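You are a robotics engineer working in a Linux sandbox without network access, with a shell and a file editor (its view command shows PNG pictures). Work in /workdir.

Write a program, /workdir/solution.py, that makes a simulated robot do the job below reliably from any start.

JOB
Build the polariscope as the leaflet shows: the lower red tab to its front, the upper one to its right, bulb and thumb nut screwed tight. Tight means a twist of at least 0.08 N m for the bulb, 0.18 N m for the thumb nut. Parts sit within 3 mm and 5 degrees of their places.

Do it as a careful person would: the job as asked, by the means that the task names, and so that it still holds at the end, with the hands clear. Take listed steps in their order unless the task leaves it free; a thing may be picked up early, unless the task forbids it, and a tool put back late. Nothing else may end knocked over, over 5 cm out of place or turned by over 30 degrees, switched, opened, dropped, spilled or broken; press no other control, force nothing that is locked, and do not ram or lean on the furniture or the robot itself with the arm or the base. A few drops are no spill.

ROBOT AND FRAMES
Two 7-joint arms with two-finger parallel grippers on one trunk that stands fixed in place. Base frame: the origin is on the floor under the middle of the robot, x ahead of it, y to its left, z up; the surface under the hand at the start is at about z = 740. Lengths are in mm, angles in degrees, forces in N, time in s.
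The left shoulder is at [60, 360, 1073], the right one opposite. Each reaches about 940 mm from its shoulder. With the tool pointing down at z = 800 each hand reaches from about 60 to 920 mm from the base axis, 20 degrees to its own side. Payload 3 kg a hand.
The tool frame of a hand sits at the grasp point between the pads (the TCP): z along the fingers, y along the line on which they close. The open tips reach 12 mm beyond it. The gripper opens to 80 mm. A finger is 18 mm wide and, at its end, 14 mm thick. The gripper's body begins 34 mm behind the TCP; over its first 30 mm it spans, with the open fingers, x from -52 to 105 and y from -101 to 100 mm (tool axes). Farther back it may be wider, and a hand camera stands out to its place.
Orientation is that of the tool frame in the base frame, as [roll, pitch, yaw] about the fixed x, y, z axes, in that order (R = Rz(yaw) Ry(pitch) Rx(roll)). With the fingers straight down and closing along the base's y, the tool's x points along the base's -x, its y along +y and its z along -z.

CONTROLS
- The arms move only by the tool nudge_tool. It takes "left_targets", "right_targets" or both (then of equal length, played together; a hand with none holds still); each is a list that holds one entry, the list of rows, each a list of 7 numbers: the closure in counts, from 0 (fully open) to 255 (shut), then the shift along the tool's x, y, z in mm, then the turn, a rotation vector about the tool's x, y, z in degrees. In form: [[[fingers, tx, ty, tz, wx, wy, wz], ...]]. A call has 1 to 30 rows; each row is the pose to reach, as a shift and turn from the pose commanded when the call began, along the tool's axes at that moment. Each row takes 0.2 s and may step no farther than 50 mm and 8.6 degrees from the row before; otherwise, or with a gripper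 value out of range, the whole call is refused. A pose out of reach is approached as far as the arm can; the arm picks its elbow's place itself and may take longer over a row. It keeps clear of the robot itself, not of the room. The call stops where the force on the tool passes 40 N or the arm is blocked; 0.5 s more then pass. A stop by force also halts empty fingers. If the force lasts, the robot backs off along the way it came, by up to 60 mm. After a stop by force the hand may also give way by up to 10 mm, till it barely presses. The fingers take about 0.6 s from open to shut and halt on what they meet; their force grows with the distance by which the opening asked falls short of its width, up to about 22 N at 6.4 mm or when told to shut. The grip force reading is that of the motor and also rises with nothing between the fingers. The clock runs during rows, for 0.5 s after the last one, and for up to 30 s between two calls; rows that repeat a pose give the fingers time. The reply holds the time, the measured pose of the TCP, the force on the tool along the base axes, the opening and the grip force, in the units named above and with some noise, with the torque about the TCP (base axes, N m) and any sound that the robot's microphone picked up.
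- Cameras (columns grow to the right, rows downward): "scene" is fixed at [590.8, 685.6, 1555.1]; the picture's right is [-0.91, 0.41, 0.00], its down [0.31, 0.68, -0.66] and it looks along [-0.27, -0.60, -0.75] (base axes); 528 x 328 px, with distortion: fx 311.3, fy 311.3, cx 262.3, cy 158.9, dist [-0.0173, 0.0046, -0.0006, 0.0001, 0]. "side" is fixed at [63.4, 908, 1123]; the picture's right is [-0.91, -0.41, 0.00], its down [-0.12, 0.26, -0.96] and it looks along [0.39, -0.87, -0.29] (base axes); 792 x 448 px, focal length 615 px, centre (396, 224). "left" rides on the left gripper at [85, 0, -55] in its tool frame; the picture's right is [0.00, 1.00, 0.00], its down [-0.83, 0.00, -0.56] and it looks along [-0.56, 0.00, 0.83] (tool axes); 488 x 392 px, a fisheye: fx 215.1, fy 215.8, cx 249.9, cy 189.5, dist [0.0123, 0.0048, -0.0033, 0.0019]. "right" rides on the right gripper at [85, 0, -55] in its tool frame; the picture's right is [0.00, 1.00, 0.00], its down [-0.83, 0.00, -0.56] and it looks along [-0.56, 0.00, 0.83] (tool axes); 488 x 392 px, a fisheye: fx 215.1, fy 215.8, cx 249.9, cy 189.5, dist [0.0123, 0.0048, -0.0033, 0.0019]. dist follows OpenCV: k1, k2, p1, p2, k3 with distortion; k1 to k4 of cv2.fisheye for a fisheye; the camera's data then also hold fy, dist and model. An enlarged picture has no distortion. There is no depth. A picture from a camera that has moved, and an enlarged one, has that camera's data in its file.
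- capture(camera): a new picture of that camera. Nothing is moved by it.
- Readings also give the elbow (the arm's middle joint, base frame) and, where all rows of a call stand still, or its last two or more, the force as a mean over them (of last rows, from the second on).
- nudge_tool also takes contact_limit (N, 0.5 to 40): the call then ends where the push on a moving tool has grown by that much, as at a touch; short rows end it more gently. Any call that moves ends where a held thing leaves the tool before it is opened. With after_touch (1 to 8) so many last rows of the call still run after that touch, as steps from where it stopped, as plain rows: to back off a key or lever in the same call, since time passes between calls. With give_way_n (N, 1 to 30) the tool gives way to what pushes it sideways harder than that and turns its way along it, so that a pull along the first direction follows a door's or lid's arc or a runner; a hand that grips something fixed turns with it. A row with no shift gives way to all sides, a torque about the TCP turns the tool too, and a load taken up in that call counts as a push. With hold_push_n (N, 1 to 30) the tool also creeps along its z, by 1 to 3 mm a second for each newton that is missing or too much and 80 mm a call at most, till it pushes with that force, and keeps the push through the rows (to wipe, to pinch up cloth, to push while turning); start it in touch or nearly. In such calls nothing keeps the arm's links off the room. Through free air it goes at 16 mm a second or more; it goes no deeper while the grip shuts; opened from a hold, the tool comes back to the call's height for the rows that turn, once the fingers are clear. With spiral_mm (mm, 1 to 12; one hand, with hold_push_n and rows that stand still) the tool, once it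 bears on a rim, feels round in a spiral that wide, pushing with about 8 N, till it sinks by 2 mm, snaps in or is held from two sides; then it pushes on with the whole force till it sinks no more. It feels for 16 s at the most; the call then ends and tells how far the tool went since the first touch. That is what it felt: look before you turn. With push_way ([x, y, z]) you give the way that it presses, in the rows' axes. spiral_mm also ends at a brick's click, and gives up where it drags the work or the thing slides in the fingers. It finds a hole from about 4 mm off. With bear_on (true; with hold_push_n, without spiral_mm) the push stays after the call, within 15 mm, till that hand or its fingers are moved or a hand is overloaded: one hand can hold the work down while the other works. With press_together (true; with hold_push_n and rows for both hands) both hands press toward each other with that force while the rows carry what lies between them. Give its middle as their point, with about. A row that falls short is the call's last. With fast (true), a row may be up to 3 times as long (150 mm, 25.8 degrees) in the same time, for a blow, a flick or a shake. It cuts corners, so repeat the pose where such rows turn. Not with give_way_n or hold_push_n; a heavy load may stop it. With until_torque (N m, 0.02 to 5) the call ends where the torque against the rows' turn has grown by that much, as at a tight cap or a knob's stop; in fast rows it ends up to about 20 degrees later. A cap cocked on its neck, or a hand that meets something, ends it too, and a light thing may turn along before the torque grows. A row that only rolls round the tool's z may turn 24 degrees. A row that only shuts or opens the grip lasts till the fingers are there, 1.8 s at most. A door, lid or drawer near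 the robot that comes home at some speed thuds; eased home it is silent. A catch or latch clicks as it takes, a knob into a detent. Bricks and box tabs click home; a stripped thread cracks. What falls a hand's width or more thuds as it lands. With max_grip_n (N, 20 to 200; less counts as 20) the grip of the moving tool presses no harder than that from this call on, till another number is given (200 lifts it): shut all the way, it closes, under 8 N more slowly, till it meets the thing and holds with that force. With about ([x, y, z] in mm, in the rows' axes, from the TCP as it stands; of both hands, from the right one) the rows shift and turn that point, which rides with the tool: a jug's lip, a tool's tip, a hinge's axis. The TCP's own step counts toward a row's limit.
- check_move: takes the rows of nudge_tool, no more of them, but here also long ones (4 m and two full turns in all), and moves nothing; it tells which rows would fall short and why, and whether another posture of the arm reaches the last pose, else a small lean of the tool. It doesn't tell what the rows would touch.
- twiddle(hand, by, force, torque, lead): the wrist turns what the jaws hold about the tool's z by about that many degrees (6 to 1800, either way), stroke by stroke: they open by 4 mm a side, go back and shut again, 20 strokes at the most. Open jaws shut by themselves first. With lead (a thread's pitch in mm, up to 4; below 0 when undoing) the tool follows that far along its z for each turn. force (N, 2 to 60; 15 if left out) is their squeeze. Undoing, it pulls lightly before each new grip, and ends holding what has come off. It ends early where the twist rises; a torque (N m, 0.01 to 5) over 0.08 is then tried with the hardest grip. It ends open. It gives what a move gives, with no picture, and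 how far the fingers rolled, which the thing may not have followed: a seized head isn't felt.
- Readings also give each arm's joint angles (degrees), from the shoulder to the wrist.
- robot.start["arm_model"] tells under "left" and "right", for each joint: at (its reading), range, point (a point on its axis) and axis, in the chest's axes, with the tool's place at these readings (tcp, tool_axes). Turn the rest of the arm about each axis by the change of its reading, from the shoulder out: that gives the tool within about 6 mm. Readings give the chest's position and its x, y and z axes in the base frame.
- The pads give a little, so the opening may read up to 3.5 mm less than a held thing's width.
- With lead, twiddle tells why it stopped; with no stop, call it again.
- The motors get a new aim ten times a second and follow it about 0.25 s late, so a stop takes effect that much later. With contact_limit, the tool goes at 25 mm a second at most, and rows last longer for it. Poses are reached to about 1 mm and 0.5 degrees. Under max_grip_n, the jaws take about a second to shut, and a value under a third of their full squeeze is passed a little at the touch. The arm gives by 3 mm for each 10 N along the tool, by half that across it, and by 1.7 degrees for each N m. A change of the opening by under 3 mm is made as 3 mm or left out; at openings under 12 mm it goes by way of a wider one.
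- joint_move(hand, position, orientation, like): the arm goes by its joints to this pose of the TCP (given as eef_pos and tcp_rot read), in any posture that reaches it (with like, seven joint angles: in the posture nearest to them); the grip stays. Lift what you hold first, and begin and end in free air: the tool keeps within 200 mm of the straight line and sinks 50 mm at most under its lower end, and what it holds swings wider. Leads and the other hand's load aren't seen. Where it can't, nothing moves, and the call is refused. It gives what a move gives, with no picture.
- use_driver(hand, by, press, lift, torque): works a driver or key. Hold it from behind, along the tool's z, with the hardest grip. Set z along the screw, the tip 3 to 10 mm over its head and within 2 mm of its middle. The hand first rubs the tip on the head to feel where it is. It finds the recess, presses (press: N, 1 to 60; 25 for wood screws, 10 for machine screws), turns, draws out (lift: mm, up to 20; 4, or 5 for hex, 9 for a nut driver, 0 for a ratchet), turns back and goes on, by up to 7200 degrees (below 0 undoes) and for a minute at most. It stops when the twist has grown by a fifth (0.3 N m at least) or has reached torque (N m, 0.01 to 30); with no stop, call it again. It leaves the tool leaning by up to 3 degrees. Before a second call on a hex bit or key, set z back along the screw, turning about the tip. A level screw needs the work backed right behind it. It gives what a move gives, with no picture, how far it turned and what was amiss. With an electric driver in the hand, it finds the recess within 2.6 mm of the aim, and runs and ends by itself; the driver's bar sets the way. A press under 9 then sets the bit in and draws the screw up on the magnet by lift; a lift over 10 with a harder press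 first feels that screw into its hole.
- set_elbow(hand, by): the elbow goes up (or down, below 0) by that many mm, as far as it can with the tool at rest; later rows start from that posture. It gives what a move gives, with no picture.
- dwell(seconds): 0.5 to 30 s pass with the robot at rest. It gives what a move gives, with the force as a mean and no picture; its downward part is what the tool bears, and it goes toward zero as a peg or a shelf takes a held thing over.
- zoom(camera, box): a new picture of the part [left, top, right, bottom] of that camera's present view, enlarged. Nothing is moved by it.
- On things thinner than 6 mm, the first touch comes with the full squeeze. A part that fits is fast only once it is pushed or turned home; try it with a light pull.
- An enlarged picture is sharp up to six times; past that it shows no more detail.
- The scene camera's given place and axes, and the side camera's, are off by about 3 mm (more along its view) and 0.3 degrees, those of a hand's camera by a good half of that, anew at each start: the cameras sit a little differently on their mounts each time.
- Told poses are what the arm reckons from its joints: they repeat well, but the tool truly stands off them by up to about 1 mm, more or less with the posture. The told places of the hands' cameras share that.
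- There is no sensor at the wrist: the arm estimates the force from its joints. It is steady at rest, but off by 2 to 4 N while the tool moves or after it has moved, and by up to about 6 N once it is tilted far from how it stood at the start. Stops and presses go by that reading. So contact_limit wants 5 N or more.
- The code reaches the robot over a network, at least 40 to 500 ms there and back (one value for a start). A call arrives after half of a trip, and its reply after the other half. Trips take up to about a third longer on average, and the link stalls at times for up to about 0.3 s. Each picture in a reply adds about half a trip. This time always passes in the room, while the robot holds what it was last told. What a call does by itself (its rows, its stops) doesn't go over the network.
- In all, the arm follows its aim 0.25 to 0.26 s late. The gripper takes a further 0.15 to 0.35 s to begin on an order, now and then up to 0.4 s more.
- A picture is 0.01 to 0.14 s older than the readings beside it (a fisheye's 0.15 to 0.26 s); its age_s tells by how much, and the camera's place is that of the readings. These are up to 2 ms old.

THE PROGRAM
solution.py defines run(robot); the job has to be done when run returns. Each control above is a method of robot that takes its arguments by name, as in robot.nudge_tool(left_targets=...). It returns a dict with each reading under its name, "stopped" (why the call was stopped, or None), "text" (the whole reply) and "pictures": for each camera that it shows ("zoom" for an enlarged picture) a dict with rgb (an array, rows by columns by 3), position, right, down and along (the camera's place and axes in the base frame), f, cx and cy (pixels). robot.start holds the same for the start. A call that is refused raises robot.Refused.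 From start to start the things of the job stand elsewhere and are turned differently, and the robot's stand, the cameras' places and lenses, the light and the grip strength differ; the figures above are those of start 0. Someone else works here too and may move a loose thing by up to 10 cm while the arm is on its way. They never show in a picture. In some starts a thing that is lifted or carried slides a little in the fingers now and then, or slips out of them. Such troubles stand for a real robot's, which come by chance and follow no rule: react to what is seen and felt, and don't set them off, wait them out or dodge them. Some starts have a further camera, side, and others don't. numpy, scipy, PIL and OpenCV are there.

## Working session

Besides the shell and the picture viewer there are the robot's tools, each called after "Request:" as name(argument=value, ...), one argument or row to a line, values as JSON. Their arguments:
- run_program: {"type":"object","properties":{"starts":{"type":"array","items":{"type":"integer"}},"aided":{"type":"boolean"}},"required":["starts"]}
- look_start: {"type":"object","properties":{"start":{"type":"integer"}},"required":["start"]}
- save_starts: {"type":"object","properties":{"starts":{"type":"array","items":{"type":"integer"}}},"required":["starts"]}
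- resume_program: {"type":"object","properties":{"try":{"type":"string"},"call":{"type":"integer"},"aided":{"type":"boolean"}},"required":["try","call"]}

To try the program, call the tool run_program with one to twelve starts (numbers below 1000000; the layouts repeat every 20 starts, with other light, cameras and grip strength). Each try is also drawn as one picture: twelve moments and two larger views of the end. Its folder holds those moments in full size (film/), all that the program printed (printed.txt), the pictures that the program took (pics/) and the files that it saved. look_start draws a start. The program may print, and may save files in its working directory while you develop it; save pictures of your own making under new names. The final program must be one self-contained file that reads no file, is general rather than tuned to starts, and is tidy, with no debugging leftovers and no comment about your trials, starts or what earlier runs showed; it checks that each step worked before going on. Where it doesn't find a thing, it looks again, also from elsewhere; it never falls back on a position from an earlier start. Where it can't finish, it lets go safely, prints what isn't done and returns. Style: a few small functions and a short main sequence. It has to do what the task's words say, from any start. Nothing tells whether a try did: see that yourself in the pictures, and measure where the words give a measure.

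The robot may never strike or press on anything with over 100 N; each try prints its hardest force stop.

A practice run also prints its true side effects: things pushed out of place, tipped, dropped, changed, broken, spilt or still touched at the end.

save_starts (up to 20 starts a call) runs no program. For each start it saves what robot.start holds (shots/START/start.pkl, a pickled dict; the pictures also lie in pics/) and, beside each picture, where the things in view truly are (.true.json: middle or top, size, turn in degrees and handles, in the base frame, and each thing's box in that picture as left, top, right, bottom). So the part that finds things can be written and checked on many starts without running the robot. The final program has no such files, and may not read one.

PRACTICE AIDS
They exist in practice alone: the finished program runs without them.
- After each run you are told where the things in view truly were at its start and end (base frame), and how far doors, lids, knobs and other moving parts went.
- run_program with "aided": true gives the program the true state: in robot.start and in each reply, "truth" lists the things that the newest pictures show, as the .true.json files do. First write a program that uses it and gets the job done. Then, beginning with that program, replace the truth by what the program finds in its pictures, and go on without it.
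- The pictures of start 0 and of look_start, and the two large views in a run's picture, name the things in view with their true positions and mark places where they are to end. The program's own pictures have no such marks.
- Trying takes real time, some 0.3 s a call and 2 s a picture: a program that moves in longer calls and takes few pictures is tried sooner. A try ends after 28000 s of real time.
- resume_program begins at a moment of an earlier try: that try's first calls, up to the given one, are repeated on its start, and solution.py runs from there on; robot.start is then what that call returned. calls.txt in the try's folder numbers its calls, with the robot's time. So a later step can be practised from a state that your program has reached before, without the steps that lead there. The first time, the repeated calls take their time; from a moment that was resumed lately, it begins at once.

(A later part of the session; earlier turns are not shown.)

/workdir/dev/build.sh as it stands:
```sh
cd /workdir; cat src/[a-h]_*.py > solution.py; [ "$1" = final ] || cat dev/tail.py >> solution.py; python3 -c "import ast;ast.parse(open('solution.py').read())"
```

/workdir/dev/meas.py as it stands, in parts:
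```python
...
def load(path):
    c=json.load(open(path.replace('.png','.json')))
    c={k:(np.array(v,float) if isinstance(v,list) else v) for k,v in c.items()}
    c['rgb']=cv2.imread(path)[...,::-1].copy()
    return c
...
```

Request:
resume_program(
  try="043_start123",
  call=107,
)

```text
start 123: the program ran to its end; ended at 387 s after 53 calls; force stops 0; side effects: none; picture: runs/048_start123/film.png
truly, at the start (base frame, mm): lamp housing middle [712.0, 78.0, 771.0], turned -90.0 degrees; diffuser ring middle [686.0, 216.0, 749.0], turned -24.0 degrees; polarising filter middle [644.0, -10.0, 749.0], turned 173.0 degrees; stage ring middle [443.0, 200.0, 746.0], turned 118.0 degrees; conoscope rod middle [596.0, -425.0, 779.0], turned -74.0 degrees; square column middle [560.0, -305.0, 833.0], turned -74.0 degrees; filter arm middle [342.0, 196.0, 753.0], turned -160.0 degrees; polarising filter middle [539.0, 30.0, 749.0], turned -58.0 degrees; magnifier ring middle [397.0, -419.0, 746.0], turned 168.0 degrees; bulb middle [579.0, -368.0, 772.0], turned -74.0 degrees; thumb nut middle [458.0, -492.0, 748.0], turned -70.0 degrees; parts rack middle [579.0, -368.0, 750.0], turned -74.0 degrees; polariscope base middle [520.0, -130.0, 775.0], turned -90.0 degrees; leaflet middle [799.0, -219.0, 873.0], turned -89.0 degrees
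truly, at the end (base frame, mm): lamp housing middle [494.0, -130.0, 805.0], turned -89.0 degrees; diffuser ring middle [495.0, -129.0, 839.0], turned -56.0 degrees; polarising filter middle [644.0, -10.0, 749.0], turned 173.0 degrees; stage ring middle [495.0, -130.0, 860.0], turned 96.0 degrees; conoscope rod middle [596.0, -425.0, 779.0], turned -74.0 degrees; square column middle [560.0, -305.0, 833.0], turned -74.0 degrees; filter arm middle [342.0, 196.0, 753.0], turned -160.0 degrees; polarising filter middle [489.0, -130.0, 851.0], turned -90.0 degrees; magnifier ring middle [397.0, -419.0, 746.0], turned 168.0 degrees; thumb nut middle [458.0, -492.0, 748.0], turned -70.0 degrees; parts rack middle [579.0, -368.0, 750.0], turned -74.0 degrees; polariscope base middle [520.0, -130.0, 775.0], turned -90.0 degrees
lower filter True
stage: it slipped out of the fingers
stage True
```

```bash
cd /workdir && python3 dev/show.py t 048_start123 | cut -c1-200; python3 dev/resume.py 044_start123 113 2 "d = parts[2]; seat = d.pose; d.fixed = False; set_aside(bench, d, []); d.pose = seat; d.fixed = True"
```

```text
runs/048_start123
  f0 #5 DIFFUSER s0.18 d[-2.   2.3 -0. ] r[ 0.  0. -0.] 
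  f3 #6 FILTER s0.75 d[ 0.5  0.3 -0.6] r[-0.3  0.2  0.6] 
  f8 #14 FILTER s0.79 d[-0.5 -0.  -0.8] r[-0.1  0.3  0.1] 
#14 t288 install lower filter
#14 t288 install stage
  f9 #17 STAGE s0.88 d[ 0.7 -0.  -0.8] r[ 0. -0.  0.] 
   #22 l 19  [473.5, 80.8, 818.8] F [0.5, 1.0, -0.2] Tz 0.21 o 0.0 stopped in row 5 (left hand): the held thing left the tool; the comman
  TROUBLE it slipped out of the fingers
#32 t330 install stage
  f12 #35 STAGE s0.78 d[ 0.2  0.4 -0.7] r[0.3 0.1 0. ] 
  f18 #41 FILTER s0.78 d[ 0.  -0.3 -0.7] r[ 0.   0.  -0.1] 
  f21 #42 STAGE s0.92 d[0.2 0.1 0.1] r[ 0.2 -0.  -0. ] 
  f26 #50 STAGE s0.90 d[-0.2 -0.1 -0.8] r[-0. -0.  0.] 
  f27 #52 FILTER s0.73 d[ 0.5  0.1 -0.1] r[ 0.  -0.   0.2] 
```

Request:
resume_program(
  try="043_start123",
  call=91,
)

```text
start 123: the program ran to its end; ended at 425 s after 86 calls; force stops 0; side effects: none; picture: runs/049_start123/film.png
truly, at the start (base frame, mm): lamp housing middle [712.0, 78.0, 771.0], turned -90.0 degrees; diffuser ring middle [686.0, 216.0, 749.0], turned -24.0 degrees; polarising filter middle [644.0, -10.0, 749.0], turned 173.0 degrees; stage ring middle [443.0, 200.0, 746.0], turned 118.0 degrees; conoscope rod middle [596.0, -425.0, 779.0], turned -74.0 degrees; square column middle [560.0, -305.0, 833.0], turned -74.0 degrees; filter arm middle [342.0, 196.0, 753.0], turned -160.0 degrees; polarising filter middle [539.0, 30.0, 749.0], turned -58.0 degrees; magnifier ring middle [397.0, -419.0, 746.0], turned 168.0 degrees; bulb middle [579.0, -368.0, 772.0], turned -74.0 degrees; thumb nut middle [458.0, -492.0, 748.0], turned -70.0 degrees; parts rack middle [579.0, -368.0, 750.0], turned -74.0 degrees; polariscope base middle [520.0, -130.0, 775.0], turned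 -90.0 degrees; leaflet middle [799.0, -219.0, 873.0], turned -89.0 degrees
truly, at the end (base frame, mm): lamp housing middle [495.0, -130.0, 805.0], turned -105.0 degrees; diffuser ring middle [495.0, -130.0, 839.0], turned -52.0 degrees; polarising filter middle [644.0, -10.0, 749.0], turned 173.0 degrees; stage ring middle [495.0, -130.0, 861.0], turned 103.0 degrees; conoscope rod middle [596.0, -425.0, 779.0], turned -74.0 degrees; square column middle [560.0, -305.0, 833.0], turned -74.0 degrees; filter arm middle [342.0, 196.0, 753.0], turned -160.0 degrees; polarising filter middle [489.0, -129.0, 852.0], turned -90.0 degrees; magnifier ring middle [397.0, -419.0, 746.0], turned 168.0 degrees; bulb middle [495.0, -130.0, 801.0], turned -26.0 degrees; thumb nut middle [458.0, -492.0, 748.0], turned -70.0 degrees; parts rack middle [579.0, -368.0, 750.0], turned -74.0 degrees; polariscope base middle [520.0, -130.0, 775.0], turned -90.0 degrees
first: the diffuser has come down in an unknown way
lower filter: it slipped out of the fingers
lower filter True
stage True
```

```bash
cd /workdir && python3 dev/show.py c 049_start123 0 26 | cut -c1-200; grep -l "unknown way" runs/*/printed.txt | tail -20; python3 - <<'E'
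import glob,re,collections
C=collections.Counter()
for f in sorted(glob.glob('runs/04[2-3]*/printed.txt')):
    print(f[5:18], open(f).read().strip().replace('\n',' | ')[:200])
E
```

```text
runs/049_start123
#2 t0 set_aside diffuser
   #3 l 23  [398.5, 450.3, 1039.8] F [-0.2, -1.0, -2.6] Tz 0.15 o 71.8 
   #4 r 16  [520.9, -114.7, 899.5] F [1.4, -0.1, 0.6] Tz 0.0 o 73.0 
  f0 #5 DIFFUSER s0.82 d[-0.3 -0.3 -0.3] r[ 0. -0. -0.] 
   #6 r 7  [495.5, -129.8, 879.3] F [1.0, -1.0, -0.8] Tz -0.11 o 73.0 
   #7 r 13 {'contact_limit': 8.0} [495.8, -129.3, 845.4] F [1.0, 1.1, -0.7] Tz -0.14 o 73.0 
   #8 r 2  [496.0, -129.3, 845.6] F [1.0, 0.0, 1.3] Tz -0.08 o 56.6 
   #9 r 5  [495.4, -130.2, 870.0] F [1.0, 0.2, -1.6] Tz -0.15 o 56.6 
   #10 r 14  [419.8, -0.1, 790.3] F [0.6, -1.4, 0.3] Tz -0.04 o 56.2 
   #11 r 10 {'contact_limit': 8.0} [419.9, -0.0, 760.0] F [0.9, 0.3, 1.4] Tz -0.05 o 56.2 stopped in row 10 (right hand): the force on the tool changed by as mu
   #12 r 3  [419.9, -0.1, 762.8] F [0.9, -0.5, -0.7] Tz -0.08 o 56.2 
   #13 r 30 {'hold_push_n': 10} [420.3, 1.3, 759.4] F [-1.2, -2.3, 10.2] Tz -0.04 o 56.2 
   #14 r 5 {'contact_limit': 8.0} [420.0, 0.9, 759.2] F [1.5, -2.5, 0.9] Tz -0.08 o 56.2 stopped in row 3 (right hand): the force on the tool changed by as muc
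   #15 r 2  [420.0, 1.0, 759.1] F [1.2, -1.9, 0.1] Tz -0.12 o 71.4 
#15 t254 install lower filter
#15 t254 install diffuser
   #16 r 1  [420.4, 0.3, 789.0] F [0.5, 0.3, -1.5] Tz -0.11 o 71.4 
   #17 r 7  [427.3, 30.0, 813.7] F [3.0, -0.9, 0.5] Tz -0.13 o 71.4 
  f4 #18 DIFFUSER s0.80 d[-0.  0. -0.] r[ 0. -0.  0.] 
   #19 r 7  [420.0, -0.1, 789.8] F [0.7, -2.5, -0.2] Tz -0.02 o 71.4 
   #20 r 13 {'contact_limit': 8.0} [420.3, -0.0, 754.5] F [0.6, -1.4, -0.6] Tz -0.14 o 71.4 
   #21 r 2  [420.2, 0.3, 754.6] F [0.5, -1.0, 0.0] Tz -0.03 o 56.6 
   #22 r 5  [420.2, 0.5, 776.0] F [0.4, -0.1, -1.6] Tz -0.11 o 30.4 stopped in row 5 (right hand): the held thing left the tool; the comma
  TROUBLE it slipped out of the fingers
  TROUBLE it slipped out of the fingers
   #23 r 21  [399.7, -450.1, 1039.3] F [3.1, 0.7, 0.6] Tz 0.1 o 0.0 
   #24 l 16  [579.5, 129.5, 1059.8] F [-1.7, 0.1, -0.6] Tz 0.15 o 79.8 
   #26 l 13  [580.6, 380.6, 1060.9] F [-1.0, -0.6, -1.1] Tz 0.12 o 79.8 
runs/038_start78/printed.txt
runs/039_start78/printed.txt
runs/042_start120/printed.txt
runs/042_start121/printed.txt
runs/043_start123/printed.txt
runs/049_start123/printed.txt
042_start112/ stage: the stage is not where it was
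042_start113/ 
042_start114/ 
042_start115/ bulb: the right arm did not get there (stopped in row 4 (right hand): the arm was blocked; the commanded pose is now the measured one)
042_start116/ 
042_start117/ upper filter: it slipped out of the fingers
042_start118/ 
042_start119/ thumb nut: it slipped out of the fingers
042_start120/ bulb: the bulb has come down in an unknown way
042_start121/ bulb: the bulb has come down in an unknown way
043_start122/ 
043_start123/ lower filter: the diffuser is not where it was | lower filter: the lower filter has come down in an unknown way | lower filter: the diffuser is not where it was | lower filter: the lower filter has co
043_start124/ 
043_start125/ 
043_start126/ 
043_start127/ 
043_start128/ 
043_start129/ 
043_start130/ 
043_start131/ upper filter: it slipped out of the fingers
```

```bash
cd /workdir && sh dev/build.sh
```

```text
(no output)
```

Request:
run_program(
  starts=[132,133,134,135,136,137,138,139,140,141],
)

```text
start 132: the program ran to its end; ended at 765 s after 303 calls; force stops 0; side effects: none; picture: runs/050_start132/film.png
truly, at the start (base frame, mm): lamp housing middle [639.0, 162.0, 771.0], turned -110.0 degrees; diffuser ring middle [665.0, 273.0, 749.0], turned -95.0 degrees; polarising filter middle [530.0, 158.0, 749.0], turned -133.0 degrees; stage ring middle [390.0, 215.0, 746.0], turned 171.0 degrees; conoscope rod middle [579.0, -214.0, 779.0], turned -94.0 degrees; square column middle [588.0, -90.0, 833.0], turned -94.0 degrees; filter arm middle [536.0, 322.0, 753.0], turned 135.0 degrees; polarising filter middle [757.0, -196.0, 749.0], turned 169.0 degrees; magnifier ring middle [489.0, -387.0, 746.0], turned -180.0 degrees; bulb middle [583.0, -154.0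, 772.0], turned -94.0 degrees; thumb nut middle [520.0, -291.0, 748.0], turned 112.0 degrees; parts rack middle [583.0, -154.0, 750.0], turned -94.0 degrees; polariscope base middle [570.0, 20.0, 775.0], turned -90.0 degrees; leaflet middle [849.0, 85.0, 873.0], turned -84.0 degrees; sample bag middle [892.0, 415.0, 750.0], turned -96.0 degrees
truly, at the end (base frame, mm): lamp housing middle [544.0, 20.0, 805.0], turned -126.0 degrees; diffuser ring middle [544.0, 20.0, 839.0], turned -110.0 degrees; polarising filter middle [538.0, 20.0, 852.0], turned -90.0 degrees; stage ring middle [545.0, 20.0, 861.0], turned 156.0 degrees; conoscope rod middle [507.0, -23.0, 807.0], turned 150.0 degrees; square column middle [614.0, 20.0, 861.0], turned -90.0 degrees; filter arm middle [571.0, 20.0, 928.0], turned -90.0 degrees; polarising filter middle [544.0, 13.0, 936.0], turned 0.0 degrees; magnifier ring middle [544.0, 19.0, 945.0], turned -135.0 degrees; bulb middle [545.0, 20.0, 801.0], turned 17.0 degrees; thumb nut middle [613.0, 20.0, 950.0], turned -70.0 degrees
thumb nut: the thumb nut is not where it was

start 133: the program ran to its end; ended at 657 s after 263 calls; force stops 0; side effects: none; picture: runs/050_start133/film.png
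truly, at the start (base frame, mm): lamp housing middle [466.0, 97.0, 771.0], turned -32.0 degrees; diffuser ring middle [375.0, 206.0, 749.0], turned -10.0 degrees; polarising filter middle [425.0, -59.0, 749.0], turned -88.0 degrees; stage ring middle [590.0, 100.0, 746.0], turned -125.0 degrees; conoscope rod middle [653.0, -295.0, 779.0], turned -80.0 degrees; square column middle [631.0, -172.0, 833.0], turned -80.0 degrees; filter arm middle [628.0, 274.0, 753.0], turned 127.0 degrees; polarising filter middle [381.0, -399.0, 749.0], turned 154.0 degrees; magnifier ring middle [492.0, -256.0, 746.0], turned -128.0 degrees; bulb middle [642.0, -236.0, 772.0], turned -80.0 degrees; thumb nut middle [628.0, -421.0, 748.0], turned -38.0 degrees; polariscope base middle [570.0, -30.0, 775.0], turned -90.0 degrees; parts rack middle [642.0, -236.0, 750.0], turned -80.0 degrees; leaflet middle [843.0, -93.0, 873.0], turned -94.0 degrees
truly, at the end (base frame, mm): lamp housing middle [544.0, -30.0, 805.0], turned -46.0 degrees; diffuser ring middle [544.0, -31.0, 839.0], turned -39.0 degrees; polarising filter middle [538.0, -30.0, 852.0], turned -90.0 degrees; stage ring middle [544.0, -31.0, 861.0], turned -95.0 degrees; conoscope rod middle [508.0, -73.0, 807.0], turned 16.0 degrees; square column middle [614.0, -30.0, 861.0], turned -90.0 degrees; filter arm middle [571.0, -30.0, 928.0], turned -90.0 degrees; polarising filter middle [544.0, -37.0, 936.0], turned 0.0 degrees; magnifier ring middle [545.0, -30.0, 946.0], turned -113.0 degrees; bulb middle [545.0, -30.0, 801.0], turned -41.0 degrees; thumb nut middle [613.0, -30.0, 950.0], turned 161.0 degrees; parts rack middle [642.0, -236.0, 750.0], turned -80.0 degrees

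start 134: the program ran to its end; ended at 798 s after 333 calls; force stops 0; side effects: none; picture: runs/050_start134/film.png
truly, at the start (base frame, mm): lamp housing middle [590.0, 262.0, 771.0], turned -131.0 degrees; diffuser ring middle [492.0, 271.0, 749.0], turned 50.0 degrees; polarising filter middle [391.0, -18.0, 749.0], turned 176.0 degrees; stage ring middle [619.0, 162.0, 746.0], turned -160.0 degrees; conoscope rod middle [632.0, -352.0, 779.0], turned -92.0 degrees; square column middle [637.0, -227.0, 833.0], turned -92.0 degrees; filter arm middle [601.0, 45.0, 753.0], turned -95.0 degrees; polarising filter middle [673.0, -462.0, 749.0], turned -13.0 degrees; magnifier ring middle [486.0, -226.0, 746.0], turned -151.0 degrees; bulb middle [648.0, -183.0, 753.0], turned 89.0 degrees; thumb nut middle [557.0, -423.0, 748.0], turned -121.0 degrees; parts rack middle [634.0, -292.0, 750.0], turned -92.0 degrees; leaflet middle [810.0, -41.0, 873.0], turned -94.0 degrees; polariscope base middle [570.0, -80.0, 775.0], turned -90.0 degrees; sample bag middle [892.0, 315.0, 750.0], turned -96.0 degrees
truly, at the end (base frame, mm): lamp housing middle [545.0, -80.0, 805.0], turned -161.0 degrees; diffuser ring middle [545.0, -80.0, 839.0], turned 20.0 degrees; polarising filter middle [539.0, -80.0, 851.0], turned -89.0 degrees; stage ring middle [545.0, -80.0, 860.0], turned 170.0 degrees; conoscope rod middle [507.0, -123.0, 807.0], turned -75.0 degrees; square column middle [614.0, -80.0, 861.0], turned -90.0 degrees; filter arm middle [570.0, -80.0, 928.0], turned -90.0 degrees; polarising filter middle [544.0, -86.0, 936.0], turned 0.0 degrees; magnifier ring middle [544.0, -79.0, 945.0], turned -155.0 degrees; bulb middle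 [545.0, -80.0, 801.0], turned -50.0 degrees; thumb nut middle [613.0, -80.0, 950.0], turned 91.0 degrees; parts rack middle [634.0, -292.0, 750.0], turned -92.0 degrees

start 135: the program ran to its end; ended at 789 s after 313 calls; force stops 0; side effects: none; picture: runs/050_start135/film.png
truly, at the start (base frame, mm): lamp housing middle [516.0, 166.0, 771.0], turned -20.0 degrees; diffuser ring middle [525.0, 273.0, 749.0], turned 29.0 degrees; polarising filter middle [322.0, 75.0, 749.0], turned -24.0 degrees; stage ring middle [326.0, 234.0, 746.0], turned 162.0 degrees; conoscope rod middle [514.0, -271.0, 779.0], turned -95.0 degrees; square column middle [525.0, -147.0, 833.0], turned -95.0 degrees; filter arm middle [400.0, 395.0, 753.0], turned -173.0 degrees; polarising filter middle [300.0, -319.0, 749.0], turned 179.0 degrees; magnifier ring middle [546.0, -409.0, 746.0], turned 127.0 degrees; bulb middle [451.0, -88.0, 753.0], turned 105.0 degrees; thumb nut middle [295.0, -93.0, 748.0], turned -136.0 degrees; parts rack middle [520.0, -211.0, 750.0], turned -95.0 degrees; leaflet middle [721.0, 68.0, 873.0], turned -86.0 degrees; polariscope base middle [470.0, 20.0, 775.0], turned -90.0 degrees; sample bag middle [792.0, 415.0, 750.0], turned -96.0 degrees
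truly, at the end (base frame, mm): lamp housing middle [444.0, 20.0, 805.0], turned -35.0 degrees; diffuser ring middle [444.0, 20.0, 839.0], turned 0.0 degrees; polarising filter middle [437.0, 19.0, 851.0], turned -87.0 degrees; stage ring middle [444.0, 20.0, 860.0], turned 147.0 degrees; conoscope rod middle [406.0, -23.0, 807.0], turned -75.0 degrees; square column middle [513.0, 20.0, 861.0], turned -90.0 degrees; filter arm middle [470.0, 20.0, 928.0], turned -90.0 degrees; polarising filter middle [442.0, 15.0, 936.0], turned 0.0 degrees; magnifier ring middle [443.0, 21.0, 945.0], turned 171.0 degrees; bulb middle [444.0, 20.0, 801.0], turned -85.0 degrees; thumb nut middle [512.0, 20.0, 950.0], turned 91.0 degrees; parts rack middle [520.0, -211.0, 750.0], turned -95.0 degrees
bulb: the right arm did not get there (stopped in row 4 (right hand): the arm was blocked; the commanded pose is now the measured one)
bulb: the right arm did not get there (stopped in row 2 (right hand): the arm was blocked (forearm on something outside); the commanded pose is now the measured one)

start 136: the program ran to its end; ended at 620 s after 270 calls; force stops 0; side effects: none; picture: runs/050_start136/film.png
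truly, at the start (base frame, mm): lamp housing middle [570.0, 350.0, 771.0], turned -32.0 degrees; diffuser ring middle [656.0, 205.0, 749.0], turned -36.0 degrees; polarising filter middle [375.0, 69.0, 749.0], turned -88.0 degrees; stage ring middle [462.0, 143.0, 746.0], turned -84.0 degrees; conoscope rod middle [534.0, -319.0, 779.0], turned -71.0 degrees; square column middle [493.0, -201.0, 833.0], turned -71.0 degrees; filter arm middle [408.0, 328.0, 753.0], turned 70.0 degrees; polarising filter middle [347.0, -177.0, 749.0], turned 23.0 degrees; magnifier ring middle [385.0, -74.0, 746.0], turned 162.0 degrees; bulb middle [553.0, -377.0, 753.0], turned -24.0 degrees; thumb nut middle [405.0, -354.0, 748.0], turned -132.0 degrees; parts rack middle [514.0, -263.0, 750.0], turned -71.0 degrees; leaflet middle [775.0, -136.0, 873.0], turned -79.0 degrees; polariscope base middle [520.0, -30.0, 775.0], turned -90.0 degrees; sample bag middle [842.0, 365.0, 750.0], turned -96.0 degrees
truly, at the end (base frame, mm): lamp housing middle [495.0, -31.0, 805.0], turned -76.0 degrees; diffuser ring middle [494.0, -30.0, 839.0], turned -65.0 degrees; polarising filter middle [487.0, -30.0, 851.0], turned -90.0 degrees; stage ring middle [494.0, -30.0, 860.0], turned -99.0 degrees; conoscope rod middle [457.0, -73.0, 807.0], turned 15.0 degrees; square column middle [564.0, -30.0, 861.0], turned -90.0 degrees; filter arm middle [521.0, -30.0, 928.0], turned -90.0 degrees; polarising filter middle [494.0, -37.0, 936.0], turned 0.0 degrees; magnifier ring middle [494.0, -30.0, 945.0], turned 147.0 degrees; bulb middle [495.0, -30.0, 801.0], turned -33.0 degrees; thumb nut middle [563.0, -30.0, 950.0], turned 67.0 degrees; parts rack middle [514.0, -263.0, 750.0],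 turned -71.0 degrees

start 137: the program ran to its end; ended at 622 s after 258 calls; force stops 0; side effects: none; picture: runs/050_start137/film.png
truly, at the start (base frame, mm): lamp housing middle [601.0, 116.0, 771.0], turned -150.0 degrees; diffuser ring middle [471.0, 131.0, 749.0], turned 154.0 degrees; polarising filter middle [365.0, 186.0, 749.0], turned -174.0 degrees; stage ring middle [630.0, 237.0, 746.0], turned -88.0 degrees; conoscope rod middle [559.0, -300.0, 779.0], turned -82.0 degrees; square column middle [541.0, -176.0, 833.0], turned -82.0 degrees; filter arm middle [491.0, 273.0, 753.0], turned 122.0 degrees; polarising filter middle [379.0, -189.0, 749.0], turned 17.0 degrees; magnifier ring middle [374.0, -444.0, 746.0], turned -5.0 degrees; bulb middle [550.0, -241.0, 772.0], turned -82.0 degrees; thumb nut middle [470.0, -412.0, 748.0], turned -37.0 degrees; polariscope base middle [520.0, -30.0, 775.0], turned -90.0 degrees; parts rack middle [550.0, -241.0, 750.0], turned -82.0 degrees; leaflet middle [812.0, -4.0, 873.0], turned -95.0 degrees
truly, at the end (base frame, mm): lamp housing middle [495.0, -30.0, 805.0], turned -166.0 degrees; diffuser ring middle [495.0, -30.0, 839.0], turned 138.0 degrees; polarising filter middle [489.0, -30.0, 851.0], turned -91.0 degrees; stage ring middle [495.0, -30.0, 860.0], turned -118.0 degrees; conoscope rod middle [457.0, -73.0, 807.0], turned -165.0 degrees; square column middle [564.0, -30.0, 861.0], turned -90.0 degrees; filter arm middle [521.0, -30.0, 928.0], turned -90.0 degrees; polarising filter middle [494.0, -36.0, 936.0], turned -1.0 degrees; magnifier ring middle [494.0, -29.0, 946.0], turned 54.0 degrees; bulb middle [495.0, -30.0, 801.0], turned -10.0 degrees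; thumb nut middle [563.0, -30.0, 950.0], turned 153.0 degrees; parts rack middle [550.0, -241.0, 750.0], turned -82.0 degrees

start 138: the program ran to its end; ended at 843 s after 347 calls; force stops 0; side effects: none; picture: runs/050_start138/film.png
truly, at the start (base frame, mm): lamp housing middle [558.0, 142.0, 771.0], turned -166.0 degrees; diffuser ring middle [359.0, -51.0, 749.0], turned 68.0 degrees; polarising filter middle [367.0, 103.0, 749.0], turned -92.0 degrees; stage ring middle [458.0, 285.0, 746.0], turned 150.0 degrees; conoscope rod middle [550.0, -260.0, 779.0], turned -90.0 degrees; square column middle [550.0, -135.0, 833.0], turned -90.0 degrees; filter arm middle [434.0, 427.0, 753.0], turned -7.0 degrees; polarising filter middle [673.0, -334.0, 749.0], turned -77.0 degrees; magnifier ring middle [442.0, -135.0, 746.0], turned -89.0 degrees; bulb middle [651.0, 1.0, 753.0], turned -96.0 degrees; thumb nut middle [381.0, -173.0, 748.0], turned -83.0 degrees; parts rack middle [550.0, -200.0, 750.0], turned -90.0 degrees; polariscope base middle [520.0, 20.0, 775.0], turned -90.0 degrees; leaflet middle [804.0, 3.0, 873.0], turned -94.0 degrees; sample bag middle [842.0, 415.0, 750.0], turned -96.0 degrees
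truly, at the end (base frame, mm): lamp housing middle [494.0, 19.0, 805.0], turned -135.0 degrees; diffuser ring middle [495.0, 19.0, 839.0], turned 70.0 degrees; polarising filter middle [488.0, 19.0, 851.0], turned -90.0 degrees; stage ring middle [494.0, 18.0, 860.0], turned 136.0 degrees; conoscope rod middle [457.0, -24.0, 807.0], turned -74.0 degrees; square column middle [563.0, 20.0, 861.0], turned -90.0 degrees; filter arm middle [520.0, 19.0, 928.0], turned -90.0 degrees; polarising filter middle [492.0, 14.0, 936.0], turned -1.0 degrees; magnifier ring middle [493.0, 20.0, 945.0], turned -73.0 degrees; bulb middle [494.0, 20.0, 801.0], turned 58.0 degrees; thumb nut middle [562.0, 20.0, 950.0], turned 88.0 degrees; parts rack middle [550.0, -200.0, 750.0], turned -90.0 degrees
diffuser: it slipped out of the fingers
stage: it slipped out of the fingers

start 139: the program ran to its end; ended at 822 s after 309 calls; force stops 0; side effects: none; picture: runs/050_start139/film.png
truly, at the start (base frame, mm): lamp housing middle [626.0, 204.0, 771.0], turned 173.0 degrees; diffuser ring middle [615.0, 322.0, 749.0], turned 6.0 degrees; polarising filter middle [470.0, -71.0, 749.0], turned 89.0 degrees; stage ring middle [436.0, 206.0, 746.0], turned -69.0 degrees; conoscope rod middle [586.0, -227.0, 779.0], turned -91.0 degrees; square column middle [589.0, -102.0, 833.0], turned -91.0 degrees; filter arm middle [655.0, 470.0, 753.0], turned 11.0 degrees; polarising filter middle [396.0, 82.0, 749.0], turned 179.0 degrees; magnifier ring middle [423.0, -218.0, 746.0], turned -89.0 degrees; bulb middle [661.0, -105.0, 753.0], turned -23.0 degrees; thumb nut middle [519.0, -201.0, 748.0], turned -132.0 degrees; parts rack middle [588.0,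 -167.0, 750.0], turned -91.0 degrees; polariscope base middle [570.0, 70.0, 775.0], turned -90.0 degrees; leaflet middle [811.0, 58.0, 873.0], turned -90.0 degrees
truly, at the end (base frame, mm): lamp housing middle [544.0, 70.0, 805.0], turned -172.0 degrees; diffuser ring middle [544.0, 70.0, 839.0], turned -24.0 degrees; polarising filter middle [538.0, 69.0, 851.0], turned -90.0 degrees; stage ring middle [544.0, 69.0, 860.0], turned -84.0 degrees; conoscope rod middle [507.0, 26.0, 807.0], turned -75.0 degrees; square column middle [613.0, 70.0, 861.0], turned -90.0 degrees; filter arm middle [570.0, 70.0, 928.0], turned -90.0 degrees; polarising filter middle [544.0, 64.0, 936.0], turned 0.0 degrees; magnifier ring middle [544.0, 70.0, 945.0], turned -59.0 degrees; bulb middle [544.0, 70.0, 801.0], turned -34.0 degrees; thumb nut middle [612.0, 70.0, 950.0], turned 86.0 degrees; parts rack middle [586.0, -167.0, 750.0], turned -92.0 degrees

start 140: the program ran to its end; ended at 716 s after 297 calls; force stops 0; side effects: none; picture: runs/050_start140/film.png
truly, at the start (base frame, mm): lamp housing middle [310.0, 74.0, 771.0], turned 14.0 degrees; diffuser ring middle [471.0, 254.0, 749.0], turned 77.0 degrees; polarising filter middle [549.0, 109.0, 749.0], turned 47.0 degrees; stage ring middle [358.0, 214.0, 746.0], turned -137.0 degrees; conoscope rod middle [516.0, -331.0, 779.0], turned -80.0 degrees; square column middle [495.0, -208.0, 833.0], turned -80.0 degrees; filter arm middle [459.0, 405.0, 753.0], turned -2.0 degrees; polarising filter middle [283.0, -36.0, 749.0], turned -179.0 degrees; magnifier ring middle [328.0, -325.0, 746.0], turned 165.0 degrees; bulb middle [399.0, -134.0, 753.0], turned 98.0 degrees; thumb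 nut middle [272.0, -220.0, 748.0], turned 24.0 degrees; parts rack middle [506.0, -272.0, 750.0], turned -80.0 degrees; polariscope base middle [470.0, -30.0, 775.0], turned -90.0 degrees; leaflet middle [735.0, 9.0, 873.0], turned -89.0 degrees; sample bag middle [792.0, 365.0, 750.0], turned -96.0 degrees
truly, at the end (base frame, mm): lamp housing middle [444.0, -30.0, 805.0], turned -1.0 degrees; diffuser ring middle [445.0, -30.0, 839.0], turned 47.0 degrees; polarising filter middle [439.0, -30.0, 852.0], turned -91.0 degrees; stage ring middle [445.0, -30.0, 861.0], turned -152.0 degrees; conoscope rod middle [407.0, -73.0, 807.0], turned 15.0 degrees; square column middle [513.0, -30.0, 861.0], turned -90.0 degrees; filter arm middle [470.0, -30.0, 928.0], turned -90.0 degrees; polarising filter middle [443.0, -36.0, 936.0], turned -1.0 degrees; magnifier ring middle [444.0, -29.0, 946.0], turned -150.0 degrees; bulb middle [444.0, -30.0, 801.0], turned 2.0 degrees; thumb nut middle [512.0, -30.0, 950.0], turned -141.0 degrees; parts rack middle [506.0, -272.0, 750.0], turned -80.0 degrees

start 141: the program ran to its end; ended at 711 s after 289 calls; force stops 0; side effects: none; picture: runs/050_start141/film.png
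truly, at the start (base frame, mm): lamp housing middle [507.0, 83.0, 771.0], turned -178.0 degrees; diffuser ring middle [633.0, 203.0, 749.0], turned 134.0 degrees; polarising filter middle [391.0, 125.0, 749.0], turned -14.0 degrees; stage ring middle [289.0, 95.0, 746.0], turned -126.0 degrees; conoscope rod middle [524.0, -345.0, 779.0], turned -98.0 degrees; square column middle [541.0, -221.0, 833.0], turned -98.0 degrees; filter arm middle [408.0, 295.0, 753.0], turned -109.0 degrees; polarising filter middle [326.0, -212.0, 749.0], turned -4.0 degrees; magnifier ring middle [293.0, -23.0, 746.0], turned -103.0 degrees; bulb middle [440.0, -168.0, 753.0], turned 116.0 degrees; thumb nut middle [414.0, -250.0, 748.0], turned -125.0 degrees; parts rack middle [532.0, -285.0, 750.0], turned -98.0 degrees; leaflet middle [710.0, -149.0, 873.0], turned -94.0 degrees; polariscope base middle [470.0, -30.0, 775.0], turned -90.0 degrees; wipe box middle [810.0, -550.0, 770.0], turned -94.0 degrees
truly, at the end (base frame, mm): lamp housing middle [445.0, -30.0, 805.0], turned -148.0 degrees; diffuser ring middle [445.0, -30.0, 839.0], turned 104.0 degrees; polarising filter middle [439.0, -30.0, 851.0], turned -91.0 degrees; stage ring middle [446.0, -30.0, 860.0], turned -142.0 degrees; conoscope rod middle [407.0, -73.0, 807.0], turned -75.0 degrees; square column middle [514.0, -30.0, 861.0], turned -90.0 degrees; filter arm middle [471.0, -30.0, 928.0], turned -90.0 degrees; polarising filter middle [444.0, -36.0, 936.0], turned 0.0 degrees; magnifier ring middle [445.0, -30.0, 945.0], turned -104.0 degrees; bulb middle [445.0, -30.0, 801.0], turned -32.0 degrees; thumb nut middle [513.0, -30.0, 950.0], turned 58.0 degrees; parts rack middle [532.0, -285.0, 750.0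], turned -98.0 degrees
```

```bash
cd /workdir && python3 dev/show.py c 135 22 52 | cut -c1-230; python3 - <<'E'
import sys; sys.path.insert(0,'dev')
from show import *
L=log('runs/050_start135')
for e in L:
    if e['kind']=='call' and 24<=e['n']<=50 and e['name']!='zoom':
        r=e['reply']; print(e['n'],e['name'],r['right_tcp_rot'],r['right_joint angles'],r['right_elbow'])
E
```

```text
runs/050_start135
   #22 r 7  [451.2, -88.3, 791.7] F [0.8, -0.4, 0.6] Tz -0.06 o 67.1 
   #23 r 13 {'contact_limit': 8.0} [451.4, -87.8, 756.9] F [0.1, 0.0, 0.6] Tz -0.02 o 67.1 
   #24 r 2  [451.3, -87.6, 757.1] F [0.6, -0.3, 0.1] Tz 0.0 o 51.5 
   #25 r 5  [451.4, -87.2, 782.3] F [0.5, 0.2, -1.7] Tz -0.08 o 51.5 
   #26 r 17  [372.0, -172.5, 775.2] F [0.3, 0.0, -0.1] Tz -0.04 o 51.5 
   #27 r 5 {'contact_limit': 8.0} [372.4, -171.7, 760.4] F [0.9, 0.5, 0.5] Tz -0.1 o 51.5 
   #28 r 5 {'contact_limit': 8.0} [372.4, -171.9, 757.1] F [0.8, 0.4, 1.0] Tz -0.08 o 51.5 stopped in row 4 (right hand): the force on the tool changed by as muc
   #29 r 2  [372.4, -171.9, 757.1] F [0.7, 0.4, 1.2] Tz -0.06 o 66.6 
   #30 r 2  [372.0, -172.2, 794.6] F [0.5, 0.9, 0.1] Tz -0.06 o 66.6 
   #31 r 19  [381.1, -180.5, 812.9] F [0.4, -0.9, -1.7] Tz -0.09 o 29.4 
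  f4 #32 BULB s0.83 d[ 6.1  6.1 -0.1] r[ 0.4  0.  -0. ] 
   #33 r 7  [365.9, -153.4, 792.0] F [0.3, -0.1, 0.0] Tz 0.06 o 29.4 
   #34 r 13 {'contact_limit': 8.0} [365.9, -153.1, 756.8] F [1.6, -0.6, 0.5] Tz 0.03 o 29.4 
   #35 r 2  [366.0, -153.1, 756.9] F [1.5, -0.5, 0.5] Tz 0.04 o 12.5 
   #36 r 5  [365.5, -153.1, 781.4] F [0.5, -0.8, -2.4] Tz -0.11 o 12.5 
#36 t107 pass_over right
   #37 r 24  [447.8, -67.5, 969.3] F [1.0, -0.5, -1.3] Tz 0.06 o 12.5 
   #38 r 14  [458.1, -58.9, 972.7] F [1.6, 0.5, -0.8] Tz 0.0 o 12.5 stopped in row 4 (right hand): the arm was blocked; the commanded pose
  TROUBLE the right arm did not get there (stopped in row 4 (right hand): the arm was blocked; the commanded pose is now the measured one)
#38 t114 put_away right
   #39 r 24  [455.4, -55.6, 985.2] F [1.6, 0.3, -2.0] Tz 0.04 o 12.5 stopped in row 2 (right hand): the arm was blocked (forearm on somethi
#39 t117 put_away right
   #40 r 24  [399.4, -140.5, 919.3] F [1.0, -0.5, -1.1] Tz 0.02 o 12.5 
   #41 r 6  [399.1, -140.7, 802.5] F [0.3, -0.2, -0.6] Tz -0.01 o 12.5 
   #43 r 12 {'contact_limit': 8.0} [399.6, -141.0, 759.5] F [0.4, -1.1, 0.3] Tz -0.01 o 12.5 
   #44 r 4 {'contact_limit': 8.0} [399.5, -141.3, 756.4] F [-0.7, -1.5, 5.3] Tz 0.0 o 12.5 
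   #45 r 2  [399.0, -140.6, 756.3] F [0.9, -0.6, 0.4] Tz -0.02 o 12.5 
   #46 r 2  [399.0, -140.6, 756.3] F [1.2, -0.5, 0.2] Tz -0.02 o 27.3 
#46 t135 install bulb
   #47 r 2  [399.8, -141.2, 792.1] F [0.4, 1.0, -1.7] Tz -0.09 o 27.3 
   #48 r 7  [398.6, -140.2, 811.1] F [0.7, 0.4, -0.5] Tz -0.06 o 27.3 
  f5 #49 BULB s0.87 d[0.1 0.3 0.3] r[-0.1 -0.1 -0. ] 
   #50 r 6  [399.5, -140.4, 792.4] F [0.9, -0.1, 0.0] Tz -0.02 o 27.3 
   #51 r 13 {'contact_limit': 8.0} [399.3, -140.0, 756.4] F [0.2, 1.0, 0.5] Tz -0.09 o 27.3 
   #52 r 2  [399.3, -139.9, 756.4] F [0.1, 0.8, 0.6] Tz -0.08 o 12.5 
24 nudge_tool [179.8, -14.8, -93.2] [22.9, 29.5, 12.3, 131.0, -32.8, 33.9, -23.0] [261.0, -256.0, 1308.0]
25 nudge_tool [179.8, -14.8, -93.2] [21.7, 25.6, 14.0, 132.2, -30.5, 36.3, -25.0] [247.0, -264.0, 1322.9]
26 nudge_tool [180.0, -15.1, -135.0] [15.7, 16.6, 13.7, 150.9, -16.6, 28.6, 0.0] [216.1, -296.1, 1352.9]
27 nudge_tool [180.0, -15.1, -135.0] [16.6, 19.6, 12.3, 150.0, -18.6, 26.7, 1.6] [229.0, -291.2, 1344.0]
28 nudge_tool [180.0, -15.1, -135.0] [16.8, 20.2, 12.0, 149.7, -19.0, 26.3, 1.9] [232.0, -290.0, 1342.1]
29 nudge_tool [180.0, -15.1, -135.0] [16.8, 20.2, 12.0, 149.8, -19.0, 26.3, 1.9] [232.0, -290.0, 1342.1]
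30 nudge_tool [179.9, -15.1, -135.0] [14.7, 12.8, 15.4, 151.7, -13.8, 31.3, -2.1] [197.1, -301.0, 1363.0]
31 nudge_tool [-179.9, 0.0, 134.8] [27.6, 6.5, 1.4, 161.2, -1.0, 12.4, 75.1] [164.2, -304.1, 1378.1]
33 nudge_tool [-179.9, 0.0, 134.8] [31.7, 11.3, 1.7, 160.1, -2.5, 8.6, 81.1] [180.1, -282.9, 1367.0]
34 nudge_tool [-179.9, 0.0, 134.3] [33.2, 19.3, 0.3, 158.2, -2.9, 2.6, 82.0] [212.0, -260.1, 1344.0]
35 nudge_tool [-179.9, 0.0, 134.3] [33.1, 19.3, 0.3, 158.2, -2.9, 2.6, 82.0] [212.0, -260.1, 1344.0]
36 nudge_tool [-179.9, 0.0, 134.3] [32.6, 13.7, 1.0, 159.7, -2.3, 6.7, 81.5] [189.9, -275.0, 1360.1]
37 nudge_tool [159.0, 29.1, -148.2] [-68.1, 40.5, 89.3, 150.5, -61.9, 13.0, 34.6] [212.9, -520.1, 1312.9]
38 nudge_tool [155.9, 31.2, -139.8] [-65.5, 53.2, 87.0, 147.1, -58.9, 20.1, 18.8] [240.9, -558.1, 1259.0]
39 nudge_tool [156.1, 31.4, -139.2] [-66.7, 49.8, 89.9, 148.0, -52.0, 18.9, 14.8] [231.1, -549.0, 1277.1]
40 nudge_tool [179.9, 0.1, -134.9] [-74.3, 32.7, 102.2, 151.7, -46.4, 46.5, 20.9] [180.0, -487.9, 1347.8]
41 nudge_tool [179.9, 0.1, -134.9] [-37.8, 29.4, 59.2, 149.3, -61.5, 28.5, 31.0] [255.0, -420.9, 1328.1]
42 set_elbow [179.9, 0.1, -134.9] [7.7, 13.4, 20.8, 154.0, -19.3, 14.1, 1.7] [203.2, -311.1, 1362.9]
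43 nudge_tool [179.9, 0.0, -135.3] [15.8, 21.9, 10.8, 151.2, -28.2, 8.3, 9.1] [241.9, -293.0, 1336.1]
44 nudge_tool [-179.7, 0.1, -134.9] [17.3, 22.5, 9.2, 150.9, -29.3, 7.7, 9.9] [243.0, -288.9, 1334.0]
45 nudge_tool [-179.7, -0.1, -135.0] [17.3, 22.4, 9.5, 150.9, -29.2, 8.0, 9.9] [243.0, -288.9, 1334.0]
46 nudge_tool [-179.7, -0.1, -135.0] [17.3, 22.4, 9.5, 150.9, -29.2, 8.0, 9.9] [243.0, -288.9, 1334.0]
47 nudge_tool [-179.8, -0.1, -135.0] [10.3, 15.4, 17.7, 153.3, -22.5, 12.9, 4.4] [212.9, -307.0, 1357.0]
48 nudge_tool [-179.7, -0.1, -135.0] [7.3, 11.6, 22.0, 154.4, -17.4, 15.6, 0.7] [192.8, -311.9, 1367.3]
50 nudge_tool [-179.7, -0.1, -135.0] [10.2, 15.5, 17.9, 153.2, -22.6, 13.0, 4.6] [212.9, -307.0, 1357.1]
```

```bash
cd /workdir && cat > dev/elbow.py <<'E'
from show import *
for d in sorted(sum([glob.glob('runs/%s_*'%a) for a in sys.argv[2:]],[])):
    if not os.path.exists(d+'/log.pkl'): continue
    L=log(d); ctx=''; out=[]; prev=None
    for e in L:
        if e['kind']=='enter': ctx=e['name']
        if e['kind']=='call' and 'right_elbow' in e['reply']:
            r=e['reply']
            for s in('left','right'):
                if abs(r[s+'_elbow'][1])>float(sys.argv[1]) and (prev is None or abs(abs(prev[s+'_elbow'][1])-abs(r[s+'_elbow'][1]))>5):
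                    out.append('#%d %s %s y%d j%s'%(e['n'],ctx,s[0],r[s+'_elbow'][1],np.round(r[s+'_joint angles']).astype(int)[[2,5]]))
            prev=r
    if out: print(d[5:],'; '.join(out[:5]),len(out))
E
sed -i '1i import os' dev/elbow.py; python3 dev/elbow.py 470 03[3-9] 04[4-9] 050 | cut -c1-260; python3 - <<'E'
import pickle,glob
s=pickle.load(open(glob.glob('/workdir/shots/*/start.pkl')[0],'rb'))
m=s['arm_model']['right']
print({k:(v if k!='joints' else [(j['range']) for j in v]) for k,v in m.items()} if isinstance(m,dict) else m)
E
```

```text
033_start43 #81 pass_over r y-509 j[85 44]; #266 pass_over l y515 j[85 43] 2
033_start48 #291 take l y470 j[-46  82] 1
033_start51 #214 pass_over r y-483 j[72  4]; #215 pass_over r y-577 j[88 50]; #239 take l y484 j[-48  83] 3
034_start55 #43 pass_over l y493 j[84 44] 1
034_start58 #36 pass_over l y495 j[86 28] 1
035_start60 #112 take r y-510 j[126  85] 1
035_start61 #31 take r y-475 j[38 32] 1
035_start65 #56 pass_over r y-507 j[85 23]; #57 pass_over r y-526 j[86 44] 2
035_start68 #38 pass_over r y-510 j[81 13]; #39 pass_over r y-559 j[88 48] 2
036_start75 #37 pass_over r y-540 j[89 16]; #38 pass_over r y-556 j[89 20]; #39 lower r y-480 j[93 43]; #207 take l y475 j[-26  64] 4
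036_start78 #36 pass_over l y477 j[84 30] 1
037_start77 #177 take l y478 j[-47  82] 1
037_start78 #38 pass_over r y-489 j[87 31] 1
039_start78 #35 pass_over l y556 j[85 29] 1
047_start68 #38 pass_over r y-509 j[85 43] 1
050_start133 #181 take l y474 j[-47  82] 1
050_start134 #64 pass_over r y-479 j[83 45] 1
050_start135 #37 pass_over r y-520 j[89 13]; #38 pass_over r y-558 j[87 20]; #39 lower r y-549 j[90 19]; #40 lower r y-487 j[102  46] 4
050_start137 #175 take l y477 j[-48  83] 1
050_start138 #36 pass_over l y492 j[85 29] 1
050_start140 #30 take r y-472 j[37 26]; #83 take l y470 j[-45  82]; #107 take r y-501 j[128  84] 3
050_start141 #34 take r y-472 j[34 17] 1
{'at': [-16.81, -23.13, 1.33, 147.71, 0.59, 55.44, -15.91], 'range': [[-164.0, 164.0], [-99.0, 99.0], [-164.0, 164.0], [6.0, 174.0], [-164.0, 164.0], [-33.0, 179.0], [-209.0, 119.0]], 'point': [[60.0, -360.0, 0.0], [60.0, -360.0, 0.0], [-58.8, -324.1, 290.6], [14.4, -344.2, 323.0], [363.6, -443.1, 172.9], [363.6, -443.1, 172.9], [448.1, -467.3, 65.9]], 'axis': [[0.0, 0.0, 1.0], [0.2892, 0.9573, 0.0], [-0.376, 0.1136, 0.9196], [0.2688, 0.9632, -0.0091], [0.7916, -0.2262, -0.5676], [0.2744, 0.9616, -0.0006], [-0.0007, -0.0004, -1.0]], 'slides': [False, False, False, False, False, False, False], 'tcp': [448.1, -467.3, -34.1], 'tool_axes': [[-1.0, 0.0003, 0.0007], [0.0003, 1.0, -0.0004], [-0.0007, -0.0004, -1.0]]}
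```

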